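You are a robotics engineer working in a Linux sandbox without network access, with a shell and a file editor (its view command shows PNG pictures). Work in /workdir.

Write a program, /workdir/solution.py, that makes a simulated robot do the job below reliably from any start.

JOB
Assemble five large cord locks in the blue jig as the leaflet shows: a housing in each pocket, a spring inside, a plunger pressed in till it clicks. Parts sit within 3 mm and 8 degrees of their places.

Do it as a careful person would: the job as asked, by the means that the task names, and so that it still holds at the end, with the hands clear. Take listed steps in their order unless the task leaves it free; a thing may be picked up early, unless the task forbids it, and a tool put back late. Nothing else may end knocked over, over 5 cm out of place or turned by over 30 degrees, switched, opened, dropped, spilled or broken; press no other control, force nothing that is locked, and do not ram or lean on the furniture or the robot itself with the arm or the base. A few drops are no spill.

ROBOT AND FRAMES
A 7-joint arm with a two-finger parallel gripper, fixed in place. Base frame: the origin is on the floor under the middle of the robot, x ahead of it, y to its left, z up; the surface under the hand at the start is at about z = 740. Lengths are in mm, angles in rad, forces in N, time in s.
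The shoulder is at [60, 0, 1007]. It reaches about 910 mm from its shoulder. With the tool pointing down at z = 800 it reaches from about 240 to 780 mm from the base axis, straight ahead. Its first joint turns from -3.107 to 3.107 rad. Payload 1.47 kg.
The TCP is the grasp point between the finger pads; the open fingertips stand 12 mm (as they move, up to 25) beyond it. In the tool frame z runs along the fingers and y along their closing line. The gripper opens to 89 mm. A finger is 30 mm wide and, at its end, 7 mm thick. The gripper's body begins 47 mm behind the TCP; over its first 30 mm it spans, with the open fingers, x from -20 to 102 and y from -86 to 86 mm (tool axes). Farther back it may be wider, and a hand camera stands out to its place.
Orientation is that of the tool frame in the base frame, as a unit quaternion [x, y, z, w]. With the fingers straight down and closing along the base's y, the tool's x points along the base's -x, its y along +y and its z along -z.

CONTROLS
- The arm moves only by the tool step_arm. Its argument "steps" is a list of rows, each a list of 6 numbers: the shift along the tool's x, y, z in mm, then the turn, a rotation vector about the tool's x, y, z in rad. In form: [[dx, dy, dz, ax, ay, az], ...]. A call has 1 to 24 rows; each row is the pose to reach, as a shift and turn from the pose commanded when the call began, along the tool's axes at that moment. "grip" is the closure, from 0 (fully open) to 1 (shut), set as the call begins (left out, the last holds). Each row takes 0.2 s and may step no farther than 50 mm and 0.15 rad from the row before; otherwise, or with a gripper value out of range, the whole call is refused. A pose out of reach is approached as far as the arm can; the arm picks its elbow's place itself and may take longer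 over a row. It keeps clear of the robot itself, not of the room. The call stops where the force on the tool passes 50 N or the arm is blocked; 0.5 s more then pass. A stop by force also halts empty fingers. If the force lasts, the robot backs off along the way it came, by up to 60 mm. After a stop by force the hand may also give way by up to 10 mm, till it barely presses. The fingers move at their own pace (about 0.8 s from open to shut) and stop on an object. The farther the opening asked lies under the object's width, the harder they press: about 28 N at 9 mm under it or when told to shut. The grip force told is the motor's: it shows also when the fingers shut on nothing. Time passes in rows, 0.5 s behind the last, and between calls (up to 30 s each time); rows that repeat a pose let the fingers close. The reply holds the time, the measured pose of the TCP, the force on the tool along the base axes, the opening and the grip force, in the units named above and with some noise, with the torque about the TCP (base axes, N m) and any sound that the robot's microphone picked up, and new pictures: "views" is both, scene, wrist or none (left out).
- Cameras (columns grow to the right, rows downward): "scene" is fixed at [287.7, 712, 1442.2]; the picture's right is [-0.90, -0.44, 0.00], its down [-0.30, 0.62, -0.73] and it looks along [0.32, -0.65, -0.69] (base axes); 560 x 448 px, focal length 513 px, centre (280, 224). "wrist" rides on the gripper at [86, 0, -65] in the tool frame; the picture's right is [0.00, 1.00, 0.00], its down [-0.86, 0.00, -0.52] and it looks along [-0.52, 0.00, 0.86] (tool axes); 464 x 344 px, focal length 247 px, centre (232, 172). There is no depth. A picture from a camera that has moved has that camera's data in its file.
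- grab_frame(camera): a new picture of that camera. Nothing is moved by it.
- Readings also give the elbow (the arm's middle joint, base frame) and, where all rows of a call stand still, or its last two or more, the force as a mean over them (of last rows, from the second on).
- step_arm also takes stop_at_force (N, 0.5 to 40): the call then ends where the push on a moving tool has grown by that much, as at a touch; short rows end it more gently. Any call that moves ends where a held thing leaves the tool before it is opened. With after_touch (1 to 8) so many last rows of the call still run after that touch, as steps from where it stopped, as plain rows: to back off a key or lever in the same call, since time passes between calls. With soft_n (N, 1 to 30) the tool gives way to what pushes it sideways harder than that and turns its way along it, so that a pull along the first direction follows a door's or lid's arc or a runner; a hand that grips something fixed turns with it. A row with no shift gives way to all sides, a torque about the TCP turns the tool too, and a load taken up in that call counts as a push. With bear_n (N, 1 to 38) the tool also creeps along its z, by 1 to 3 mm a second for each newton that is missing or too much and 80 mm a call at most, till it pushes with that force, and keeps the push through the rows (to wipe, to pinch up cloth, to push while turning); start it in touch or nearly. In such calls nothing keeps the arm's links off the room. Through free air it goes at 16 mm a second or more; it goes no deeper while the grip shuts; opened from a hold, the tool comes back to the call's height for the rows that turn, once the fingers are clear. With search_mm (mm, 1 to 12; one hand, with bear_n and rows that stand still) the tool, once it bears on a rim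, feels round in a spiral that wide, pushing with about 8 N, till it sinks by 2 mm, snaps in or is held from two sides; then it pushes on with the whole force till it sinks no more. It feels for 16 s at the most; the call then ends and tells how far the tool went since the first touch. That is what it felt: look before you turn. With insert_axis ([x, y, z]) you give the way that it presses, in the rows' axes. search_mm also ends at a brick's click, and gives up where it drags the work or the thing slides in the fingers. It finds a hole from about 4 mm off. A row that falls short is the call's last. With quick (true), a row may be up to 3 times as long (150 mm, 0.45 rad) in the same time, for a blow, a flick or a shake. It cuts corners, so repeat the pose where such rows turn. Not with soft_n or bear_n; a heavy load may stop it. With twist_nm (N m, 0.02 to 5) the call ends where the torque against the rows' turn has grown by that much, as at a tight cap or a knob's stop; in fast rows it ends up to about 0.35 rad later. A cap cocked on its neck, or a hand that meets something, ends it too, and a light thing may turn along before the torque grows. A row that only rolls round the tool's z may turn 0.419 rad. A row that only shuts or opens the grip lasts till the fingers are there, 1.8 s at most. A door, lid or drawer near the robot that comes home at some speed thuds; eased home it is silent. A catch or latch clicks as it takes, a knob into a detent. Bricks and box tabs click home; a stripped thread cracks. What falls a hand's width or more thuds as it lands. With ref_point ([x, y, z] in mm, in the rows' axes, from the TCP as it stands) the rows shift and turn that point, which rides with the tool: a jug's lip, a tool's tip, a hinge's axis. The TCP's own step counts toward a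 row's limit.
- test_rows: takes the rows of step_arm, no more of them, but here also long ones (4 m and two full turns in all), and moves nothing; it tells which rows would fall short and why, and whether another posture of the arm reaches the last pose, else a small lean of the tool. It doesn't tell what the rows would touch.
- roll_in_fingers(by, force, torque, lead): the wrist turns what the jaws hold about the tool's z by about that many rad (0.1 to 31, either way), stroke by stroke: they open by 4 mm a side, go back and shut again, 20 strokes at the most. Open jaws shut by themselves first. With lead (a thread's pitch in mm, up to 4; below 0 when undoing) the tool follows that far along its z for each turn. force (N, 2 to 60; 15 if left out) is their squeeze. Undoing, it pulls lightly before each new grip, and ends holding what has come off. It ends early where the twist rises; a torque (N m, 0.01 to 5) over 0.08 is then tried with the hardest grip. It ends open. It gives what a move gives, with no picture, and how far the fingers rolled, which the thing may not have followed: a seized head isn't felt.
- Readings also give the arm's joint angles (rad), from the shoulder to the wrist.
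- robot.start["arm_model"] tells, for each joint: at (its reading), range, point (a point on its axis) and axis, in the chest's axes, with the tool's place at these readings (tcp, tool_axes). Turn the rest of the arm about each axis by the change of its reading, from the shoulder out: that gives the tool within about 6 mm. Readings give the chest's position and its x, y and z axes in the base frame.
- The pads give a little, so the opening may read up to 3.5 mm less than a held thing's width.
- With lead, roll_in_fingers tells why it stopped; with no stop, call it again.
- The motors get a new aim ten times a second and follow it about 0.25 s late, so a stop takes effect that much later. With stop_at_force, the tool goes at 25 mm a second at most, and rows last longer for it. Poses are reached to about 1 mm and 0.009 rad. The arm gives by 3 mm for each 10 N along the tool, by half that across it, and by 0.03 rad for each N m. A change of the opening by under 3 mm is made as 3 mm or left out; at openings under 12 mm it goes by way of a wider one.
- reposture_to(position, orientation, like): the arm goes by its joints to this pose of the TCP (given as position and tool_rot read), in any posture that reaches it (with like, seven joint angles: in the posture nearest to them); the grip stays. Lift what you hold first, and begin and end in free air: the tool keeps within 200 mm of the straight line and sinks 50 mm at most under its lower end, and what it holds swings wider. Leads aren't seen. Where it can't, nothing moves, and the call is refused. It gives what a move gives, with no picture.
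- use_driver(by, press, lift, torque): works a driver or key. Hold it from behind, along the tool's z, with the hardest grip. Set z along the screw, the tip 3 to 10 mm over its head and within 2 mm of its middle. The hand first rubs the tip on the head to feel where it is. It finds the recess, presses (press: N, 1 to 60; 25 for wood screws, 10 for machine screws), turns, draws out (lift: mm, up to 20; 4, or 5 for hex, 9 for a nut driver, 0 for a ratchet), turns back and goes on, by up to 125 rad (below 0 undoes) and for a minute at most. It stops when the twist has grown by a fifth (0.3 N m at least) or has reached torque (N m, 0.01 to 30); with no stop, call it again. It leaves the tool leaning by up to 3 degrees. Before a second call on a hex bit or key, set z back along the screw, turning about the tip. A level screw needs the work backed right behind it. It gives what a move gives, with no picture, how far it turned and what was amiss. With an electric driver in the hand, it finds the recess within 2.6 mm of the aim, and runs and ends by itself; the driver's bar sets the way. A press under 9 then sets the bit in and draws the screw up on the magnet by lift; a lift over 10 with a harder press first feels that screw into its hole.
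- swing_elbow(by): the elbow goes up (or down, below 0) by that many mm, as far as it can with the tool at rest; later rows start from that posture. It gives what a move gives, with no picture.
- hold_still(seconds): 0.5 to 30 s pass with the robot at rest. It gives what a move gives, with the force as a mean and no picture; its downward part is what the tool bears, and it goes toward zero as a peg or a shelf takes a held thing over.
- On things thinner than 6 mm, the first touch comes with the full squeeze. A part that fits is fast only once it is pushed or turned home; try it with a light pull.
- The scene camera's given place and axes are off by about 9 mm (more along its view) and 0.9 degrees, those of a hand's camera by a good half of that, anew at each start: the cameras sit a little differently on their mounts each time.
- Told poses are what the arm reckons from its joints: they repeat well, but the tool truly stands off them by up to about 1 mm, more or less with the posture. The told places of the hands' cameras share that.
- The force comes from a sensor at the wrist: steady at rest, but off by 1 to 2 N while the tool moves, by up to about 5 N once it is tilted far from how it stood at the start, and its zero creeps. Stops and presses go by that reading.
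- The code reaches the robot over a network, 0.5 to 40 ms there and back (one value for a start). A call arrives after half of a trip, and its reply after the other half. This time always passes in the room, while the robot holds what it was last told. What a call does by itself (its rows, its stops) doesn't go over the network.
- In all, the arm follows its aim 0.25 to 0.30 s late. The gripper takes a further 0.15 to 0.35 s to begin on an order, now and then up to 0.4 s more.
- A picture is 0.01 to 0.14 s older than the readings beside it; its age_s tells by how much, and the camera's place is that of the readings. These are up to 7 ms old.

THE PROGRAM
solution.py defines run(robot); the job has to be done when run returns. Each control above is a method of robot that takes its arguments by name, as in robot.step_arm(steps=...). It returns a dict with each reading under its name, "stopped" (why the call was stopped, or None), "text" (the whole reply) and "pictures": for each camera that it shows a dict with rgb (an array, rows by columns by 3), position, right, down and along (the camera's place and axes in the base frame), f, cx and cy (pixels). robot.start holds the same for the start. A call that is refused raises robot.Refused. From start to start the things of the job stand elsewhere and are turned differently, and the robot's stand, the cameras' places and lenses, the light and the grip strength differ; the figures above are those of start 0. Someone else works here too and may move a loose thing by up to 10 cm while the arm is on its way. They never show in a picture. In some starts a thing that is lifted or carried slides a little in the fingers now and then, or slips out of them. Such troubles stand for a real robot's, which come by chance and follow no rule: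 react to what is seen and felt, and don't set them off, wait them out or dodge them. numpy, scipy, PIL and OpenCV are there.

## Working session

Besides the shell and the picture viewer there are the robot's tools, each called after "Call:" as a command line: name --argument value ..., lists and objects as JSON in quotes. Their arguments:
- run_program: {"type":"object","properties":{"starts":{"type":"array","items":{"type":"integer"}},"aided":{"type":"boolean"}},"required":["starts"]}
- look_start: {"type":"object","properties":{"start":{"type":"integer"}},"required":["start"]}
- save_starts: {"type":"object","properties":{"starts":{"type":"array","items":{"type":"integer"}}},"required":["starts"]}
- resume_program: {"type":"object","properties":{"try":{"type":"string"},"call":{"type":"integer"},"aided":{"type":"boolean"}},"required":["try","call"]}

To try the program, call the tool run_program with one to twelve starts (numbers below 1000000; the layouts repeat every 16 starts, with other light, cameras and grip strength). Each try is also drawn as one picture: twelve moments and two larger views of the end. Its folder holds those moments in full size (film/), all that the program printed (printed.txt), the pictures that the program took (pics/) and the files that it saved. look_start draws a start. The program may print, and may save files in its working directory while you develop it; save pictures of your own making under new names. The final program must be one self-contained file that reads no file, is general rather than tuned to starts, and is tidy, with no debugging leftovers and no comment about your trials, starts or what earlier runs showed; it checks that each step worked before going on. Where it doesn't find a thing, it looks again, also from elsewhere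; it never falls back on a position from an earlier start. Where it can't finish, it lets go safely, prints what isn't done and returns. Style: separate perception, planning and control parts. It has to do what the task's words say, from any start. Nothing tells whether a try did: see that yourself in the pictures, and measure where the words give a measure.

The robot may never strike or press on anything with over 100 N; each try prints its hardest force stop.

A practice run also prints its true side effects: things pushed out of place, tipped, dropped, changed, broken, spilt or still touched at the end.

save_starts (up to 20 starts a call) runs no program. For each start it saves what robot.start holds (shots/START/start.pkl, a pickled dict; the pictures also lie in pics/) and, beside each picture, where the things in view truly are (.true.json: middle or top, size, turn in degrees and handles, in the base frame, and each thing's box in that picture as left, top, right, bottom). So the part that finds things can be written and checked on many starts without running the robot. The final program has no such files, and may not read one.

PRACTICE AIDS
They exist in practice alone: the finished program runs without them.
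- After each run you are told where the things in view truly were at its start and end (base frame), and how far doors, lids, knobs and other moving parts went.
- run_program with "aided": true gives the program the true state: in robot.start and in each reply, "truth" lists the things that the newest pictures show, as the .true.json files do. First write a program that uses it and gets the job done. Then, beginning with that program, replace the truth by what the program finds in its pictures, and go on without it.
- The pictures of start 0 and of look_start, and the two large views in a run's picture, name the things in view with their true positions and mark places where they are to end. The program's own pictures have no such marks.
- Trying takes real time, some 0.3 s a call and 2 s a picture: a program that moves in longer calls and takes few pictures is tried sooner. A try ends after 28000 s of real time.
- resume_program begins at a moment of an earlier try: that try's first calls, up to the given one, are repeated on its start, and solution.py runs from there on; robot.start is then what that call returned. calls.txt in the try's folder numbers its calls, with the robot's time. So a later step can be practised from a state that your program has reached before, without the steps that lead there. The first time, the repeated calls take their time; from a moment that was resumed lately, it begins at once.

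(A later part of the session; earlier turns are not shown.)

Call:
run_program --starts '[0,1,2,4,6,7,9,10,11,13,14,15]' --aided true

```text
start 0: the program ran to its end; ended at 1884 s after 1320 calls; force stops 0; side effects: none; picture: runs/018_start0/film.png
truly, at the start (base frame, mm): large housing middle [492.0, 71.0, 758.0], turned 52.0 degrees; large spring middle [754.0, 102.0, 749.0], turned 151.0 degrees; large housing middle [484.0, 295.0, 758.0], turned 137.0 degrees; large spring middle [638.0, 375.0, 749.0], turned 58.0 degrees; large housing middle [588.0, 309.0, 758.0], turned 100.0 degrees; large housing middle [703.0, 27.0, 758.0], turned -2.0 degrees; large spring middle [764.0, 246.0, 749.0], turned 167.0 degrees; large housing middle [470.0, -10.0, 758.0], turned 133.0 degrees; large spring middle [551.0, 52.0, 749.0], turned -86.0 degrees; large plunger middle [575.0, 383.0, 745.0], turned -145.0 degrees; large plunger middle [544.0, -53.0, 745.0], turned -98.0 degrees; large plunger middle [690.0, 128.0, 745.0], turned 165.0 degrees; large plunger middle [553.0, 212.0, 745.0], turned -154.0 degrees; large plunger middle [530.0, 148.0, 745.0], turned -91.0 degrees; press nest middle [560.0, -180.0, 753.0], turned -90.0 degrees; press nest middle [550.0, -120.0, 753.0], turned -90.0 degrees
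truly, at the end (base frame, mm): large housing middle [641.0, 88.0, 764.0], turned -90.0 degrees; large spring middle [460.0, 200.0, 744.0], turned -64.0 degrees; large housing middle [640.0, 272.0, 764.0], turned -90.0 degrees; large housing middle [640.0, 226.0, 764.0], turned 90.0 degrees; large spring middle [712.0, -19.0, 749.0], turned 68.0 degrees; large housing middle [640.0, 134.0, 764.0], turned 90.0 degrees; large housing middle [640.0, 180.0, 764.0], turned -90.0 degrees; large plunger middle [640.0, 180.0, 778.0], turned 91.0 degrees; large plunger middle [544.0, -53.0, 745.0], turned -98.0 degrees; large plunger middle [640.0, 226.0, 778.0], turned 91.0 degrees; large plunger middle [680.0, 148.0, 745.0], turned 95.0 degrees; large plunger middle [640.0, 272.0, 778.0], turned 91.0 degrees; spring peg bar middle [730.0, 225.0, 749.0], turned -90.0 degrees; plunger holder middle [790.0, 135.0, 746.0], turned -90.0 degrees; lock leaflet middle [935.0, 179.0, 873.0], turned -94.0 degrees; blue sample lock middle [725.0, 459.0, 749.0], turned -83.0 degrees
Pocket 3, housing: test drop; looking again.
Pocket 2, spring: test drop; looking again.
Pocket 4, spring: test drop; looking again.
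Pocket 2, plunger: test drop; looking again.
Not done: pocket 4 has no spring, no plunger.
Not done: pocket 5 has no spring, no plunger.
3 of 5 cord locks are assembled.
sim 1884s real 2491s cpu 346s

start 1: the program ran to its end; ended at 2213 s after 1572 calls; force stops 0; side effects: none; picture: runs/018_start1/film.png
truly, at the start (base frame, mm): large housing middle [692.0, 400.0, 758.0], turned 21.0 degrees; large spring middle [784.0, 318.0, 749.0], turned 121.0 degrees; large housing middle [709.0, 101.0, 758.0], turned -69.0 degrees; large spring middle [500.0, 319.0, 749.0], turned -18.0 degrees; large housing middle [589.0, 35.0, 758.0], turned 156.0 degrees; large spring middle [722.0, 365.0, 749.0], turned -135.0 degrees; large housing middle [593.0, 153.0, 758.0], turned -81.0 degrees; large housing middle [452.0, 76.0, 758.0], turned 3.0 degrees; large spring middle [706.0, 309.0, 749.0], turned -11.0 degrees; large plunger middle [695.0, 184.0, 745.0], turned -21.0 degrees; large plunger middle [589.0, 313.0, 745.0], turned 57.0 degrees; large plunger middle [756.0, 82.0, 745.0], turned 146.0 degrees; large plunger middle [546.0, 199.0, 745.0], turned 39.0 degrees; large plunger middle [682.0, 337.0, 745.0], turned -155.0 degrees; press nest middle [550.0, -70.0, 753.0], turned -90.0 degrees; press nest middle [560.0, -130.0, 753.0], turned -90.0 degrees
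truly, at the end (base frame, mm): large housing middle [640.0, 322.0, 764.0], turned 90.0 degrees; large spring middle [784.0, 318.0, 749.0], turned 121.0 degrees; large housing middle [640.0, 230.0, 764.0], turned 90.0 degrees; large housing middle [640.0, 184.0, 764.0], turned -90.0 degrees; large spring middle [722.0, 365.0, 749.0], turned -135.0 degrees; large housing middle [641.0, 276.0, 764.0], turned -90.0 degrees; large housing middle [640.0, 138.0, 764.0], turned 90.0 degrees; large spring middle [450.0, 230.0, 744.0], turned -149.0 degrees; large plunger middle [641.0, 276.0, 778.0], turned 90.0 degrees; large plunger middle [490.0, 139.0, 745.0], turned 153.0 degrees; large plunger middle [640.0, 322.0, 778.0], turned 89.0 degrees; large plunger middle [686.0, 280.0, 745.0], turned 109.0 degrees; spring peg bar middle [744.0, 285.0, 749.0], turned -90.0 degrees; plunger holder middle [790.0, 185.0, 746.0], turned -90.0 degrees; blue sample lock middle [725.0, 509.0, 749.0], turned -83.0 degrees; lock leaflet middle [942.0, 225.0, 873.0], turned -91.0 degrees
Pocket 3, housing: test drop; looking again.
Pocket 2, spring: test drop; looking again.
Pocket 2, plunger: test drop; looking again.
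Not done: pocket 3 has no spring, no plunger.
Not done: pocket 4 has no spring, no plunger.
Not done: pocket 5 has no spring, no plunger.
2 of 5 cord locks are assembled.
sim 2213s real 3164s cpu 495s

start 2: the program ran to its end; ended at 1603 s after 1078 calls; force stops 0; side effects: none; picture: runs/018_start2/film.png
truly, at the start (base frame, mm): large housing middle [702.0, 372.0, 758.0], turned 96.0 degrees; large spring middle [481.0, 366.0, 749.0], turned 88.0 degrees; large housing middle [637.0, 3.0, 758.0], turned 73.0 degrees; large spring middle [709.0, -4.0, 749.0], turned 28.0 degrees; large housing middle [552.0, 180.0, 758.0], turned -32.0 degrees; large spring middle [638.0, -42.0, 749.0], turned 141.0 degrees; large housing middle [626.0, 143.0, 758.0], turned 165.0 degrees; large spring middle [758.0, 9.0, 749.0], turned 109.0 degrees; large housing middle [446.0, 143.0, 758.0], turned -75.0 degrees; large spring middle [569.0, 323.0, 749.0], turned -56.0 degrees; large plunger middle [488.0, 287.0, 745.0], turned 89.0 degrees; large plunger middle [532.0, 131.0, 745.0], turned 174.0 degrees; large plunger middle [689.0, 73.0, 745.0], turned 82.0 degrees; large plunger middle [751.0, 373.0, 745.0], turned 164.0 degrees; large plunger middle [633.0, 227.0, 745.0], turned -114.0 degrees; press nest middle [510.0, -180.0, 753.0], turned -90.0 degrees
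truly, at the end (base frame, mm): large housing middle [590.0, 88.0, 764.0], turned 90.0 degrees; large housing middle [590.0, 134.0, 764.0], turned 90.0 degrees; large housing middle [590.0, 226.0, 764.0], turned 90.0 degrees; large housing middle [590.0, 180.0, 764.0], turned 90.0 degrees; large housing middle [591.0, 272.0, 764.0], turned -90.0 degrees; large spring middle [592.0, 252.0, 772.0], turned -154.0 degrees; large plunger middle [591.0, 272.0, 778.0], turned 90.0 degrees; large plunger middle [590.0, 226.0, 778.0], turned 91.0 degrees; large plunger middle [590.0, 134.0, 778.0], turned 91.0 degrees; large plunger middle [751.0, 373.0, 745.0], turned 164.0 degrees; large plunger middle [590.0, 180.0, 778.0], turned 91.0 degrees; spring peg bar middle [680.0, 225.0, 749.0], turned -90.0 degrees; plunger holder middle [740.0, 135.0, 746.0], turned -90.0 degrees; stop collar middle [640.0, -120.0, 750.0], turned -90.0 degrees; lock leaflet middle [890.0, 209.0, 873.0], turned -88.0 degrees; press nest middle [500.0, -120.0, 753.0], turned -90.0 degrees
Pocket 3, housing: test drop; looking again.
Pocket 2, spring: test drop; looking again.
Pocket 2, spring: it is gone from its place; looking again.
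Pocket 4, spring: test drop; looking again.
Pocket 4, spring: it is gone from its place; looking again.
Pocket 5, spring: it is gone from its place; looking again.
Pocket 5, spring: it is gone from its place; looking again.
Pocket 5, spring: it is gone from its place; looking again.
Pocket 5, spring: it is gone from its place; looking again.
Pocket 5, spring: it is gone from its place; looking again.
Pocket 5, spring: it is gone from its place; looking again.
Pocket 5, spring: it is gone from its place; looking again.
Pocket 5, spring: it is gone from its place; looking again.
Pocket 5, spring: it is gone from its place; looking again.
Pocket 5, spring: it is gone from its place; looking again.
Pocket 5, spring: it is gone from its place; looking again.
Pocket 2, plunger: test drop; looking again.
Pocket 4, plunger: test drop; looking again.
Not done: pocket 5 has no spring, no plunger.
4 of 5 cord locks are assembled.
sim 1603s real 2132s cpu 292s

start 4: the program ran to its end; ended at 2302 s after 1636 calls; force stops 0; side effects: none; picture: runs/018_start4/film.png
truly, at the start (base frame, mm): large housing middle [575.0, 372.0, 758.0], turned -19.0 degrees; large spring middle [540.0, 243.0, 749.0], turned -91.0 degrees; large housing middle [457.0, 230.0, 758.0], turned -34.0 degrees; large spring middle [757.0, 295.0, 749.0], turned 50.0 degrees; large housing middle [501.0, 138.0, 758.0], turned -114.0 degrees; large spring middle [775.0, 278.0, 744.0], turned 105.0 degrees; large housing middle [732.0, 127.0, 758.0], turned 0.0 degrees; large spring middle [538.0, 273.0, 749.0], turned -85.0 degrees; large housing middle [676.0, 142.0, 758.0], turned -38.0 degrees; large spring middle [593.0, 200.0, 749.0], turned 124.0 degrees; large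 plunger middle [505.0, 359.0, 745.0], turned 77.0 degrees; large plunger middle [504.0, 26.0, 745.0], turned 39.0 degrees; large plunger middle [588.0, 164.0, 745.0], turned -92.0 degrees; large plunger middle [826.0, 45.0, 745.0], turned 0.0 degrees; large plunger middle [804.0, 380.0, 745.0], turned -35.0 degrees; press nest middle [550.0, -70.0, 753.0], turned -90.0 degrees
truly, at the end (base frame, mm): large housing middle [640.0, 322.0, 764.0], turned 90.0 degrees; large spring middle [540.0, 243.0, 749.0], turned -91.0 degrees; large housing middle [640.0, 276.0, 764.0], turned 90.0 degrees; large spring middle [757.0, 295.0, 749.0], turned 50.0 degrees; large housing middle [640.0, 183.0, 764.0], turned -90.0 degrees; large spring middle [775.0, 278.0, 744.0], turned 105.0 degrees; large housing middle [640.0, 137.0, 764.0], turned 90.0 degrees; large spring middle [538.0, 273.0, 749.0], turned -85.0 degrees; large housing middle [640.0, 229.0, 764.0], turned -90.0 degrees; large spring middle [440.0, 240.0, 744.0], turned -58.0 degrees; large plunger middle [505.0, 359.0, 745.0], turned 77.0 degrees; large plunger middle [588.0, 164.0, 745.0], turned -92.0 degrees; large plunger middle [826.0, 45.0, 745.0], turned 0.0 degrees; large plunger middle [804.0, 380.0, 745.0], turned -35.0 degrees; spring peg bar middle [730.0, 275.0, 749.0], turned -90.0 degrees; press nest middle [620.0, -95.0, 753.0], turned -90.0 degrees
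Pocket 3, housing: test drop; looking again.
e
    self.fill(KINDS[count], pocket) if count < len(KINDS) else self.press(pocket)
    ~~~~~~~~~^^^^^^^^^^^^^^^^^^^^^^
  File "solution.py", line 2072, in fill
    if action(part, pocket):
       ~~~~~~^^^^^^^^^^^^^^
  File "solution.py", line 2005, in shift_part
    views, due = self.inspect(part), part.kind is KINDS[bench.counts[pocket]]
                 ~~~~~~~~~~~~^^^^^^
  File "solution.py", line 1978, in inspect
    shown = not views or self.bench.confirm(part, views)
                         ~~~~~~~~~~~~~~~~~~^^^^^^^^^^^^^
  File "solution.py", line 1097, in confirm
    log("   confirm", part.kind.name, part.pose.gap(fit.pose), fit.score, fit.detail)
    ~~~^^^^^^^^^^^^^^^^^^^^^^^^^^^^^^^^^^^^^^^^^^^^^^^^^^^^^^^^^^^^^^^^^^^^^^^^^^^^^^
  File "solution.py", line 2150, in log
    JOB.append(1); raise Cap('time cap')
                   ^^^^^^^^^^^^^^^^^^^^^
<run_path>.Cap: time cap

sim 2302s real 3070s cpu 561s

start 6: the program ran to its end; ended at 2052 s after 1472 calls; force stops 0; side effects: none; picture: runs/018_start6/film.png
truly, at the start (base frame, mm): large housing middle [497.0, 167.0, 758.0], turned 3.0 degrees; large housing middle [474.0, 66.0, 758.0], turned 125.0 degrees; large spring middle [720.0, 283.0, 749.0], turned 75.0 degrees; large housing middle [527.0, 103.0, 758.0], turned 115.0 degrees; large spring middle [574.0, -104.0, 749.0], turned -99.0 degrees; large housing middle [335.0, 115.0, 758.0], turned -131.0 degrees; large spring middle [403.0, 76.0, 749.0], turned -161.0 degrees; large housing middle [499.0, 18.0, 758.0], turned 80.0 degrees; large spring middle [451.0, -61.0, 749.0], turned 132.0 degrees; large plunger middle [628.0, -102.0, 745.0], turned -60.0 degrees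; large plunger middle [757.0, 64.0, 745.0], turned 26.0 degrees; large plunger middle [608.0, 288.0, 745.0], turned -133.0 degrees; large plunger middle [738.0, -146.0, 745.0], turned -9.0 degrees; large plunger middle [661.0, -38.0, 745.0], turned -141.0 degrees; sample case middle [550.0, 455.0, 759.0], turned -90.0 degrees; blue sample lock middle [675.0, 359.0, 749.0], turned -83.0 degrees
truly, at the end (base frame, mm): large housing middle [590.0, 172.0, 764.0], turned 90.0 degrees; large spring middle [500.0, 90.0, 744.0], turned 101.0 degrees; large housing middle [590.0, 80.0, 764.0], turned -90.0 degrees; large spring middle [720.0, 283.0, 749.0], turned 75.0 degrees; large housing middle [591.0, 126.0, 764.0], turned -90.0 degrees; large spring middle [574.0, -104.0, 749.0], turned -99.0 degrees; large housing middle [590.0, -12.0, 764.0], turned 90.0 degrees; large housing middle [590.0, 34.0, 764.0], turned 90.0 degrees; large plunger middle [628.0, -102.0, 745.0], turned -60.0 degrees; large plunger middle [757.0, 64.0, 745.0], turned 26.0 degrees; large plunger middle [591.0, 126.0, 778.0], turned 90.0 degrees; large plunger middle [738.0, -146.0, 745.0], turned -9.0 degrees; large plunger middle [590.0, 172.0, 778.0], turned 90.0 degrees; spring peg bar middle [650.0, 129.0, 749.0], turned -91.0 degrees; plunger holder middle [730.0, 50.0, 746.0], turned -89.0 degrees; blue sample lock middle [675.0, 359.0, 749.0], turned -83.0 degrees
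Not done: pocket 3 has no spring, no plunger.
Not done: pocket 4 has no spring, no plunger.
Not done: pocket 5 has no spring, no plunger.
2 of 5 cord locks are assembled.
sim 2052s real 2697s cpu 453s

start 7: the program ran to its end; ended at 917 s after 612 calls; force stops 0; side effects: none; picture: runs/018_start7/film.png
truly, at the start (base frame, mm): large housing middle [484.0, 45.0, 758.0], turned -73.0 degrees; large spring middle [491.0, 226.0, 749.0], turned 52.0 degrees; large housing middle [509.0, 102.0, 758.0], turned -11.0 degrees; large spring middle [541.0, 333.0, 749.0], turned -93.0 degrees; large housing middle [682.0, -101.0, 758.0], turned -79.0 degrees; large spring middle [417.0, 264.0, 749.0], turned -105.0 degrees; large housing middle [372.0, 158.0, 758.0], turned -159.0 degrees; large housing middle [537.0, 55.0, 758.0], turned 1.0 degrees; large spring middle [548.0, 95.0, 749.0], turned -166.0 degrees; large plunger middle [577.0, -114.0, 745.0], turned 156.0 degrees; large plunger middle [527.0, 268.0, 745.0], turned 127.0 degrees; large plunger middle [633.0, 329.0, 745.0], turned 78.0 degrees; large plunger middle [544.0, -49.0, 745.0], turned -166.0 degrees; large plunger middle [673.0, 13.0, 745.0], turned -86.0 degrees; press nest middle [500.0, -170.0, 753.0], turned -90.0 degrees; press nest middle [510.0, -230.0, 753.0], turned -90.0 degrees
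truly, at the end (base frame, mm): large housing middle [590.0, 84.0, 764.0], turned 90.0 degrees; large housing middle [590.0, 176.0, 764.0], turned 90.0 degrees; large housing middle [590.0, 38.0, 764.0], turned 90.0 degrees; large housing middle [590.0, 222.0, 764.0], turned -91.0 degrees; large housing middle [590.0, 130.0, 764.0], turned 90.0 degrees; large plunger middle [590.0, 38.0, 778.0], turned -91.0 degrees; large plunger middle [590.0, 176.0, 778.0], turned 89.0 degrees; large plunger middle [590.0, 130.0, 778.0], turned -90.0 degrees; large plunger middle [590.0, 222.0, 778.0], turned 88.0 degrees; large plunger middle [590.0, 84.0, 778.0], turned -91.0 degrees; plunger holder middle [740.0, 85.0, 746.0], turned -90.0 degrees; spring peg bar middle [680.0, 175.0, 749.0], turned -90.0 degrees; stop collar middle [640.0, -170.0, 750.0], turned -90.0 degrees; press nest middle [500.0, -170.0, 753.0], turned -90.0 degrees; press nest middle [570.0, -195.0, 753.0], turned -90.0 degrees; lock leaflet middle [895.0, 117.0, 873.0], turned -90.0 degrees
5 of 5 cord locks are assembled.
sim 917s real 1305s cpu 97s

start 9: the program ran to its end; ended at 1176 s after 755 calls; force stops 0; side effects: none; picture: runs/018_start9/film.png
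truly, at the start (base frame, mm): large housing middle [507.0, -393.0, 758.0], turned 59.0 degrees; large spring middle [796.0, -434.0, 749.0], turned 17.0 degrees; large housing middle [575.0, -301.0, 758.0], turned 135.0 degrees; large spring middle [611.0, -431.0, 749.0], turned 136.0 degrees; large housing middle [502.0, -319.0, 758.0], turned 43.0 degrees; large spring middle [433.0, -533.0, 749.0], turned 50.0 degrees; large housing middle [503.0, -543.0, 758.0], turned -107.0 degrees; large spring middle [544.0, -574.0, 761.0], turned -6.0 degrees; large housing middle [524.0, -673.0, 758.0], turned -17.0 degrees; large spring middle [583.0, -440.0, 749.0], turned 87.0 degrees; large plunger middle [546.0, -218.0, 745.0], turned 171.0 degrees; large plunger middle [563.0, -647.0, 745.0], turned 22.0 degrees; large plunger middle [643.0, -330.0, 762.0], turned -96.0 degrees; large plunger middle [505.0, -248.0, 745.0], turned -10.0 degrees; large plunger middle [440.0, -612.0, 745.0], turned -58.0 degrees
truly, at the end (base frame, mm): large housing middle [613.0, -364.0, 764.0], turned -135.0 degrees; large housing middle [548.0, -429.0, 764.0], turned -135.0 degrees; large housing middle [645.0, -331.0, 764.0], turned 45.0 degrees; large housing middle [580.0, -396.0, 764.0], turned 45.0 degrees; large housing middle [485.0, -689.0, 749.0], turned -97.0 degrees; large plunger middle [613.0, -364.0, 778.0], turned 45.0 degrees; large plunger middle [548.0, -429.0, 778.0], turned 44.0 degrees; large plunger middle [645.0, -331.0, 778.0], turned 46.0 degrees; large plunger middle [580.0, -396.0, 778.0], turned 47.0 degrees; large plunger middle [440.0, -612.0, 745.0], turned -58.0 degrees; spring peg bar middle [616.0, -497.0, 749.0], turned -137.0 degrees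; plunger holder middle [654.0, -534.0, 746.0], turned -135.0 degrees; lock leaflet middle [791.0, -607.0, 873.0], turned -135.0 degrees; stop collar middle [403.0, -643.0, 750.0], turned -135.0 degrees; press nest middle [304.0, -544.0, 753.0], turned -135.0 degrees; return spring middle [449.0, -696.0, 762.0], turned -135.0 degrees
Pocket 1, housing: it doesn't go in; looking again.
Pocket 4, housing: it slipped out of the fingers; looking again.
Pocket 5, housing: it is gone from its place; looking again.
Not done: pocket 5 has no housing, no spring, no plunger.
4 of 5 cord locks are assembled.
sim 1176s real 1662s cpu 211s

start 10: the program ran to its end; ended at 922 s after 622 calls; force stops 0; side effects: none; picture: runs/018_start10/film.png
truly, at the start (base frame, mm): large housing middle [506.0, -308.0, 758.0], turned -147.0 degrees; large spring middle [620.0, -538.0, 749.0], turned 178.0 degrees; large housing middle [275.0, -318.0, 758.0], turned -49.0 degrees; large spring middle [458.0, -530.0, 749.0], turned -155.0 degrees; large housing middle [193.0, -479.0, 758.0], turned -175.0 degrees; large spring middle [313.0, -559.0, 749.0], turned 18.0 degrees; large housing middle [530.0, -426.0, 758.0], turned -72.0 degrees; large spring middle [636.0, -440.0, 749.0], turned 48.0 degrees; large housing middle [379.0, -465.0, 758.0], turned 104.0 degrees; large spring middle [336.0, -371.0, 749.0], turned -46.0 degrees; large plunger middle [435.0, -339.0, 745.0], turned -131.0 degrees; large plunger middle [249.0, -558.0, 745.0], turned 108.0 degrees; large plunger middle [297.0, -510.0, 745.0], turned -126.0 degrees; large plunger middle [303.0, -442.0, 745.0], turned 127.0 degrees; large plunger middle [347.0, -619.0, 745.0], turned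 45.0 degrees; press nest middle [163.0, -615.0, 753.0], turned -135.0 degrees
truly, at the end (base frame, mm): large housing middle [504.0, -402.0, 764.0], turned -135.0 degrees; large housing middle [438.0, -467.0, 764.0], turned -135.0 degrees; large housing middle [406.0, -500.0, 764.0], turned 45.0 degrees; large housing middle [373.0, -532.0, 764.0], turned -135.0 degrees; large housing middle [471.0, -434.0, 764.0], turned 45.0 degrees; large plunger middle [471.0, -434.0, 778.0], turned 45.0 degrees; large plunger middle [373.0, -532.0, 778.0], turned 44.0 degrees; large plunger middle [504.0, -402.0, 778.0], turned 45.0 degrees; large plunger middle [438.0, -467.0, 778.0], turned 44.0 degrees; large plunger middle [406.0, -500.0, 778.0], turned 44.0 degrees; plunger holder middle [513.0, -604.0, 746.0], turned -135.0 degrees; spring peg bar middle [534.0, -498.0, 749.0], turned -135.0 degrees; stop collar middle [262.0, -714.0, 750.0], turned -135.0 degrees; press nest middle [163.0, -615.0, 753.0], turned -135.0 degrees; press nest middle [195.0, -682.0, 753.0], turned -135.0 degrees; return spring middle [308.0, -767.0, 762.0], turned -135.0 degrees
Pocket 2, housing: it is gone from its place; looking again.
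5 of 5 cord locks are assembled.
sim 922s real 1337s cpu 131s

start 11: the program ran to its end; ended at 920 s after 602 calls; force stops 0; side effects: none; picture: runs/018_start11/film.png
truly, at the start (base frame, mm): large housing middle [729.0, -17.0, 758.0], turned 64.0 degrees; large spring middle [543.0, 92.0, 749.0], turned 106.0 degrees; large housing middle [593.0, -97.0, 758.0], turned 64.0 degrees; large spring middle [694.0, 172.0, 755.0], turned 115.0 degrees; large housing middle [498.0, 221.0, 758.0], turned -100.0 degrees; large spring middle [500.0, 41.0, 749.0], turned 40.0 degrees; large housing middle [622.0, 223.0, 758.0], turned 105.0 degrees; large spring middle [576.0, 131.0, 749.0], turned 128.0 degrees; large housing middle [691.0, -107.0, 758.0], turned -82.0 degrees; large spring middle [738.0, 68.0, 749.0], turned 100.0 degrees; large plunger middle [484.0, 73.0, 745.0], turned -92.0 degrees; large plunger middle [609.0, 168.0, 745.0], turned -30.0 degrees; large plunger middle [712.0, 258.0, 745.0], turned -161.0 degrees; large plunger middle [781.0, -113.0, 745.0], turned -96.0 degrees; large plunger middle [821.0, 237.0, 745.0], turned 179.0 degrees
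truly, at the end (base frame, mm): large housing middle [690.0, 79.0, 764.0], turned 90.0 degrees; large housing middle [690.0, 172.0, 764.0], turned 90.0 degrees; large housing middle [690.0, -12.0, 764.0], turned 89.0 degrees; large housing middle [690.0, 126.0, 764.0], turned 90.0 degrees; large housing middle [690.0, 34.0, 764.0], turned 90.0 degrees; large plunger middle [690.0, 172.0, 778.0], turned 90.0 degrees; large plunger middle [690.0, 126.0, 778.0], turned 90.0 degrees; large plunger middle [690.0, 79.0, 778.0], turned 90.0 degrees; large plunger middle [690.0, -12.0, 778.0], turned 89.0 degrees; large plunger middle [690.0, 34.0, 778.0], turned 89.0 degrees; plunger holder middle [840.0, 35.0, 746.0], turned -90.0 degrees; spring peg bar middle [780.0, 125.0, 749.0], turned -90.0 degrees; stop collar middle [740.0, -220.0, 750.0], turned -90.0 degrees; press nest middle [600.0, -220.0, 753.0], turned -90.0 degrees; press nest middle [670.0, -245.0, 753.0], turned -90.0 degrees; return spring middle [810.0, -225.0, 762.0], turned -90.0 degrees
5 of 5 cord locks are assembled.
sim 920s real 1323s cpu 99s

start 13: the program ran to its end; ended at 873 s after 590 calls; force stops 0; side effects: none; picture: runs/018_start13/film.png
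truly, at the start (base frame, mm): large housing middle [529.0, -28.0, 758.0], turned 149.0 degrees; large spring middle [769.0, -66.0, 749.0], turned 10.0 degrees; large housing middle [464.0, -155.0, 758.0], turned -85.0 degrees; large spring middle [650.0, 260.0, 749.0], turned -159.0 degrees; large housing middle [758.0, -135.0, 758.0], turned 2.0 degrees; large spring middle [447.0, 248.0, 749.0], turned -54.0 degrees; large housing middle [390.0, 83.0, 758.0], turned 49.0 degrees; large spring middle [453.0, -14.0, 749.0], turned 131.0 degrees; large housing middle [603.0, 232.0, 758.0], turned -55.0 degrees; large spring middle [716.0, -89.0, 749.0], turned -90.0 degrees; large plunger middle [644.0, 167.0, 745.0], turned -152.0 degrees; large plunger middle [493.0, -105.0, 745.0], turned 60.0 degrees; large plunger middle [605.0, -166.0, 745.0], turned -92.0 degrees; large plunger middle [629.0, -103.0, 745.0], turned -12.0 degrees; large plunger middle [663.0, -44.0, 745.0], turned -80.0 degrees; spring peg bar middle [680.0, 125.0, 749.0], turned -90.0 degrees
truly, at the end (base frame, mm): large housing middle [590.0, 80.0, 764.0], turned -90.0 degrees; large housing middle [590.0, 34.0, 764.0], turned 90.0 degrees; large housing middle [590.0, -12.0, 764.0], turned -89.0 degrees; large housing middle [590.0, 172.0, 764.0], turned 90.0 degrees; large housing middle [590.0, 126.0, 764.0], turned 90.0 degrees; large plunger middle [590.0, 126.0, 778.0], turned 90.0 degrees; large plunger middle [590.0, 172.0, 778.0], turned 90.0 degrees; large plunger middle [590.0, -12.0, 778.0], turned -88.0 degrees; large plunger middle [590.0, 34.0, 778.0], turned -91.0 degrees; large plunger middle [590.0, 80.0, 778.0], turned -90.0 degrees; plunger holder middle [740.0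, 35.0, 746.0], turned -90.0 degrees; spring peg bar middle [680.0, 125.0, 749.0], turned -90.0 degrees; stop collar middle [640.0, -220.0, 750.0], turned -90.0 degrees; press nest middle [500.0, -220.0, 753.0], turned -90.0 degrees; press nest middle [570.0, -245.0, 753.0], turned -90.0 degrees; return spring middle [710.0, -225.0, 762.0], turned -90.0 degrees
5 of 5 cord locks are assembled.
sim 873s real 1271s cpu 95s

start 14: the program ran to its end; ended at 895 s after 614 calls; force stops 0; side effects: none; picture: runs/018_start14/film.png
truly, at the start (base frame, mm): large housing middle [771.0, 26.0, 758.0], turned 178.0 degrees; large spring middle [414.0, -190.0, 749.0], turned -93.0 degrees; large housing middle [482.0, -69.0, 758.0], turned 139.0 degrees; large spring middle [639.0, -382.0, 749.0], turned 39.0 degrees; large housing middle [668.0, -324.0, 758.0], turned -145.0 degrees; large spring middle [485.0, -303.0, 749.0], turned 38.0 degrees; large housing middle [518.0, 29.0, 758.0], turned 51.0 degrees; large spring middle [730.0, -57.0, 749.0], turned -115.0 degrees; large housing middle [598.0, -18.0, 758.0], turned 31.0 degrees; large spring middle [660.0, -23.0, 761.0], turned 106.0 degrees; large plunger middle [480.0, -414.0, 745.0], turned -91.0 degrees; large plunger middle [436.0, -249.0, 745.0], turned -31.0 degrees; large plunger middle [766.0, -152.0, 745.0], turned 150.0 degrees; large plunger middle [590.0, -169.0, 761.0], turned 112.0 degrees; large plunger middle [695.0, -395.0, 745.0], turned 104.0 degrees; sample case middle [550.0, 205.0, 759.0], turned -90.0 degrees
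truly, at the end (base frame, mm): large housing middle [590.0, -262.0, 764.0], turned 90.0 degrees; large housing middle [590.0, -78.0, 764.0], turned 90.0 degrees; large housing middle [590.0, -217.0, 764.0], turned 90.0 degrees; large housing middle [590.0, -170.0, 764.0], turned -90.0 degrees; large housing middle [590.0, -124.0, 764.0], turned -90.0 degrees; large plunger middle [590.0, -124.0, 778.0], turned -90.0 degrees; large plunger middle [590.0, -78.0, 778.0], turned -89.0 degrees; large plunger middle [590.0, -262.0, 778.0], turned 87.0 degrees; large plunger middle [590.0, -217.0, 778.0], turned 88.0 degrees; large plunger middle [590.0, -170.0, 778.0], turned 88.0 degrees; plunger holder middle [740.0, -215.0, 746.0], turned -90.0 degrees; spring peg bar middle [653.0, -61.0, 749.0], turned -93.0 degrees; stop collar middle [640.0, -470.0, 750.0], turned -90.0 degrees; press nest middle [500.0, -470.0, 753.0], turned -90.0 degrees; press nest middle [570.0, -495.0, 753.0], turned -90.0 degrees; return spring middle [710.0, -475.0, 762.0], turned -90.0 degrees
5 of 5 cord locks are assembled.
sim 895s real 1266s cpu 97s

start 15: the program ran to its end; ended at 946 s after 636 calls; force stops 0; side effects: none; picture: runs/018_start15/film.png
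truly, at the start (base frame, mm): large housing middle [589.0, 112.0, 758.0], turned 173.0 degrees; large spring middle [519.0, 80.0, 749.0], turned -61.0 degrees; large housing middle [597.0, 197.0, 758.0], turned -13.0 degrees; large spring middle [570.0, 77.0, 749.0], turned 49.0 degrees; large housing middle [532.0, -107.0, 758.0], turned -153.0 degrees; large spring middle [873.0, 63.0, 749.0], turned 23.0 degrees; large housing middle [704.0, -91.0, 758.0], turned 90.0 degrees; large spring middle [534.0, 196.0, 749.0], turned -157.0 degrees; large housing middle [648.0, -72.0, 758.0], turned -38.0 degrees; large spring middle [787.0, -61.0, 749.0], turned -149.0 degrees; large plunger middle [646.0, 130.0, 745.0], turned -34.0 degrees; large plunger middle [793.0, -24.0, 745.0], turned 178.0 degrees; large plunger middle [559.0, -36.0, 745.0], turned -84.0 degrees; large plunger middle [525.0, 6.0, 745.0], turned 162.0 degrees; large plunger middle [764.0, -118.0, 745.0], turned -14.0 degrees; press nest middle [600.0, -220.0, 753.0], turned -90.0 degrees
truly, at the end (base frame, mm): large housing middle [691.0, 126.0, 764.0], turned -90.0 degrees; large housing middle [690.0, 172.0, 764.0], turned 90.0 degrees; large housing middle [690.0, -12.0, 764.0], turned 90.0 degrees; large housing middle [690.0, 34.0, 764.0], turned -90.0 degrees; large housing middle [690.0, 80.0, 764.0], turned 90.0 degrees; large plunger middle [690.0, 34.0, 778.0], turned 90.0 degrees; large plunger middle [691.0, 126.0, 778.0], turned 90.0 degrees; large plunger middle [690.0, 80.0, 778.0], turned 88.0 degrees; large plunger middle [690.0, 172.0, 778.0], turned 90.0 degrees; large plunger middle [690.0, -12.0, 778.0], turned 90.0 degrees; plunger holder middle [840.0, 35.0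, 746.0], turned -90.0 degrees; spring peg bar middle [780.0, 125.0, 749.0], turned -90.0 degrees; stop collar middle [740.0, -220.0, 750.0], turned -90.0 degrees; press nest middle [600.0, -220.0, 753.0], turned -90.0 degrees; press nest middle [670.0, -245.0, 753.0], turned -90.0 degrees; return spring middle [810.0, -225.0, 762.0], turned -90.0 degrees
Pocket 2, plunger: it slipped out of the fingers; looking again.
Pocket 3, plunger: it is gone from its place; looking again.
Pocket 4, plunger: it is gone from its place; looking again.
5 of 5 cord locks are assembled.
sim 946s real 1318s cpu 103s
```

```bash
cd /workdir
F='grep -v "   push\|   truth\|confirm\|  seat\|grip \|lower (0 0)\|press touch"'; for s in 6 0; do echo == $s; eval $F runs/018_start$s/log.txt | grep "spring\|CHAOS" | head -12 | cut -c1-170; done; echo == 9;  eval $F runs/018_start9/log.txt | head -40 | cut -c1-250
```

```text
== 6
   279 spring 0 [450.69,-60.49,749.89] 0.54 SEAT sq8.8 gap5.0 t-0 y9 -> t-0 y-18 tip[0.0,-0.0,1.0] drop23.9 cost0.11
   313 spring 1 [403.15,75.62,749.9] 0.52 SEAT sq8.8 gap5.0 t-0 y3 -> t-0 y-13 tip[0.0,-0.0,1.0] drop23.9 cost0.11
   348 spring 2 [703.15,118.34,745.31] 0.56 STAGE sq8.8 gap5.0 t0 y-28 -> t-0 y0 tip[0.0,-3.0,-14.0] drop0.0 cost3.37
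   382 spring 2 [500.53,89.99,745.34] 0.71 STAGE sq8.8 gap5.0 t0 y1 -> t-0 y0 tip[0.0,-3.0,-0.0] drop0.0 cost3.23
   418 spring 2 [499.14,89.53,745.34] 0.75 STAGE sq8.8 gap5.0 t-0 y-0 -> t-0 y0 tip[0.0,-3.0,-0.0] drop0.0 cost3.23
   453 spring 2 [499.56,90.32,745.34] 0.68 STAGE sq8.8 gap5.0 t0 y-3 -> t-0 y0 tip[0.0,-3.0,-0.0] drop0.0 cost3.23
   487 spring 2 [499.26,90.58,745.34] 0.76 STAGE sq8.8 gap5.0 t0 y-1 -> t-0 y0 tip[0.0,-3.0,-0.0] drop0.0 cost3.23
   516 spring 2 [499.52,90.46,745.34] 0.75 STAGE sq8.8 gap5.0 t-0 y0 -> t-0 y0 tip[0.0,-3.0,-0.0] drop0.0 cost3.23
   551 spring 2 [500.01,90.15,745.34] 0.80 STAGE sq8.8 gap5.0 t0 y-0 -> t0 y0 tip[0.0,-3.0,-0.0] drop0.0 cost3.23
   584 spring 2 [500.35,90.79,745.34] 0.73 STAGE sq8.8 gap5.0 t0 y1 -> t-0 y0 tip[0.0,-3.0,-0.0] drop0.0 cost3.23
   619 spring 2 [499.89,90.28,745.34] 0.71 STAGE sq8.8 gap5.0 t0 y0 -> t-0 y0 tip[0.0,-3.0,-0.0] drop0.0 cost3.23
   649 spring 2 [499.67,90.0,745.34] 0.73 STAGE sq8.8 gap5.0 t-0 y-0 -> t-0 y0 tip[0.0,-3.0,-0.0] drop0.0 cost3.23
== 0
   194 CHAOS from [7.0,2.0,69.0] (([16.0,20.0,31.0] 90) ([-46.0,0.0,23.0] 0))
   395 spring 0 [551.01,52.29,749.69] 0.66 SEAT sq8.8 gap5.0 t-0 y9 -> t-0 y-25 tip[0.0,-0.0,1.0] drop23.9 cost0.11
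   425 spring 1 [637.46,375.33,749.66] 0.46 SEAT sq8.8 gap5.0 t-0 y-18 -> t0 y-21 tip[-0.0,0.0,1.0] drop23.9 cost0.11
   442 CHAOS from [-21.0,33.0,72.0] (([-21.0,33.0,8.0] 0) ([-92.0,0.0,17.0] 0))
   442 Pocket 2, spring: test drop; looking again.
   451 near ((plunger [552.87,212.18,745.05] 0.99) (plunger [689.56,128.22,744.99] 0.88) (spring [762.66,245.47,749.7] 0.59) (spring [672.05,200.63,749.73] 0.51))
   457 spring 1 [672.42,200.77,749.73] 0.49 SEAT sq8.8 gap5.0 t0 y-18 -> t-0 y-21 tip[-0.0,-6.0,1.0] drop24.0 cost0.17
   488 spring 2 [763.96,246.25,749.7] 0.68 SEAT sq8.8 gap5.0 t20 y-19 -> t20 y-17 tip[-0.0,-6.0,5.0] drop24.8 cost0.50
   527 spring 3 [753.93,102.4,749.68] 0.46 SEAT sq8.8 gap5.0 t10 y-38 -> t10 y-13 tip[0.0,-4.0,2.0] drop24.4 cost0.24
   548 CHAOS from [16.0,-23.0,75.0] (([17.0,-91.0,3.0] 90) ([-46.0,0.0,17.0] 0) ([0.0,0.0,17.0] 0))
   548 Pocket 4, spring: test drop; looking again.
   556 near ((plunger [552.71,212.43,745.04] 1.05) (plunger [529.9,148.1,745.05] 0.95) (plunger [689.32,128.21,745.04] 0.88) (spring [549.55,163.36,745.1] 0.77))
== 9
    24 jig [579.44,-396.14,740.85] 0.96 [88.17,1.3,-66.01]
    58 stock ((p 1.06) (p 1.02) (h 1.00) (h 1.00) (p 1.00) (h 0.99) (h 0.97) (h 0.96) (p 0.91) (s 0.80) (s 0.70) (s 0.68) (s 0.66) (s 0.64) (p 0.37))
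    90 housing 0 [574.88,-300.76,758.67] 0.84 SEAT sq17.9 gap5.0 t0 y-15 -> t0 y74 tip[-0.0,-0.0,-1.0] drop0.0 cost0.05
   117 lower (0 -1.60) at [0.35,-1.21,30.51]
   122 lower (0 1.60) at [0.06,2.04,30.71]
   130 lower (1.70 0) at [1.27,1.12,30.81]
   135 lower (-1.70 0) at [-1.77,0.91,30.61]
   144 lower (0 -3.20) at [-0.35,-3.19,30.81]
   148 lower (0 3.20) at [0.49,2.75,30.61]
   159 Pocket 1, housing: it doesn't go in; looking again.
   166 near ((plunger [504.34,-248.24,745.17] 1.05) (housing [501.46,-319.34,758.83] 1.04) (plunger [546.16,-218.54,745.16] 1.03) (housing [574.92,-301.58,758.8] 1.01) (housing [506.96,-392.69,758.84] 0.97) (plunger [645.44,-332.35,762.2] 0.71))
   182 plunger 0 [645.36,-332.36,762.25] 0.51 STAGE sq8.7 gap5.0 t60 y-68 -> t-27 y-0 tip[1.0,-0.0,16.0] drop0.6 cost2.37
   211 housing 0 [501.58,-319.38,758.84] 0.91 SEAT sq17.9 gap5.0 t-0 y79 -> t0 y74 tip[0.0,0.0,-1.0] drop0.0 cost0.10
   247 housing 1 [507.17,-392.86,758.86] 0.77 SEAT sq17.9 gap5.0 t0 y-80 -> t-0 y78 tip[0.0,-0.0,-1.0] drop0.0 cost0.11
   289 housing 2 [502.48,-543.51,758.73] 0.79 SEAT sq17.9 gap5.0 t-0 y-56 -> t-0 y82 tip[0.0,-0.0,-1.0] drop0.1 cost0.08
   328 housing 3 [523.38,-673.65,758.77] 0.86 SEAT sq17.9 gap5.0 t40 y39 -> t40 y87 tip[-6.0,0.0,6.0] drop3.3 cost0.83
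   346 stop stopped in row 2: the held thing left the tool; the commanded pose is now the measured one [0.44,-0.71,0.0,-0.0,0.0,-0.0]
   346 Pocket 4, housing: it slipped out of the fingers; looking again.
   354 near ((plunger [440.19,-612.5,745.2] 0.96) (housing [484.45,-688.92,749.69] 0.88) (plunger [562.64,-647.65,745.09] 0.88) (spring [543.61,-573.96,761.83] 0.68))
   366 housing 3 [484.41,-688.87,749.68] 0.82 NONE
   370 housing 3 [575.09,-301.52,758.8] 0.81 SEAT sq17.9 gap5.0 t-0 y-15 -> t0 y86 tip[-0.0,0.0,-1.0] drop0.0 cost0.07
   408 housing 4 [484.4,-689.03,749.66] 0.84 NONE
   408 drag housing [484.4,-689.03,749.66] None
   451 stock ((p [546.0,-219.0,745.0] 1.07) (p [504.0,-248.0,745.0] 1.04) (p [440.0,-612.0,745.0] 0.98) (p [452.0,-289.0,756.0] 0.92) (h [485.0,-689.0,750.0] 0.89) (p [563.0,-648.0,745.0] 0.89) (s [543.0,-574.0,762.0] 0.76) (s [610.0,-432.0,750.0] 0.
   474 housing 4 [484.45,-688.99,749.6] 0.83 NONE
   478 housing 4 [362.55,-686.29,758.85] 0.31 NONE
   478 drag housing [484.45,-688.99,749.6] None
   478 drag housing [362.55,-686.29,758.85] None
   521 stock ((p [504.0,-248.0,745.0] 1.08) (p [546.0,-219.0,745.0] 1.02) (p [440.0,-613.0,745.0] 1.01) (p [451.0,-289.0,756.0] 0.97) (p [562.0,-648.0,745.0] 0.94) (h [484.0,-689.0,750.0] 0.83) (s [611.0,-431.0,750.0] 0.64) (s [543.0,-574.0,762.0] 0.
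   548 housing 4 [484.61,-688.66,749.76] 0.84 NONE
   548 drag housing [484.61,-688.66,749.76] None
   592 stock ((p [504.0,-248.0,745.0] 1.10) (p [546.0,-219.0,745.0] 1.04) (p [440.0,-613.0,745.0] 1.01) (p [452.0,-289.0,756.0] 0.99) (h [485.0,-689.0,750.0] 0.86) (p [563.0,-648.0,745.0] 0.83) (s [544.0,-574.0,762.0] 0.76) (s [433.0,-533.0,750.0] 0.
   612 housing 4 [484.55,-689.24,749.75] 0.84 NONE
   612 drag housing [484.55,-689.24,749.75] None
   651 stock ((p [504.0,-248.0,745.0] 1.08) (p [546.0,-219.0,745.0] 1.05) (p [439.0,-613.0,745.0] 0.98) (p [452.0,-289.0,756.0] 0.96) (h [485.0,-689.0,750.0] 0.93) (p [563.0,-647.0,745.0] 0.91) (s [543.0,-574.0,762.0] 0.75) (s [432.0,-534.0,750.0] 0.
   671 housing 4 [484.41,-688.98,749.74] 0.82 NONE
   674 Pocket 5, housing: it is gone from its place; looking again.
   685 near ((plunger [439.76,-612.74,745.14] 0.95) (housing [484.42,-689.3,749.66] 0.73))
   692 housing 4 [484.61,-688.92,749.64] 0.81 NONE
   692 drag housing [484.61,-688.92,749.64] None
```

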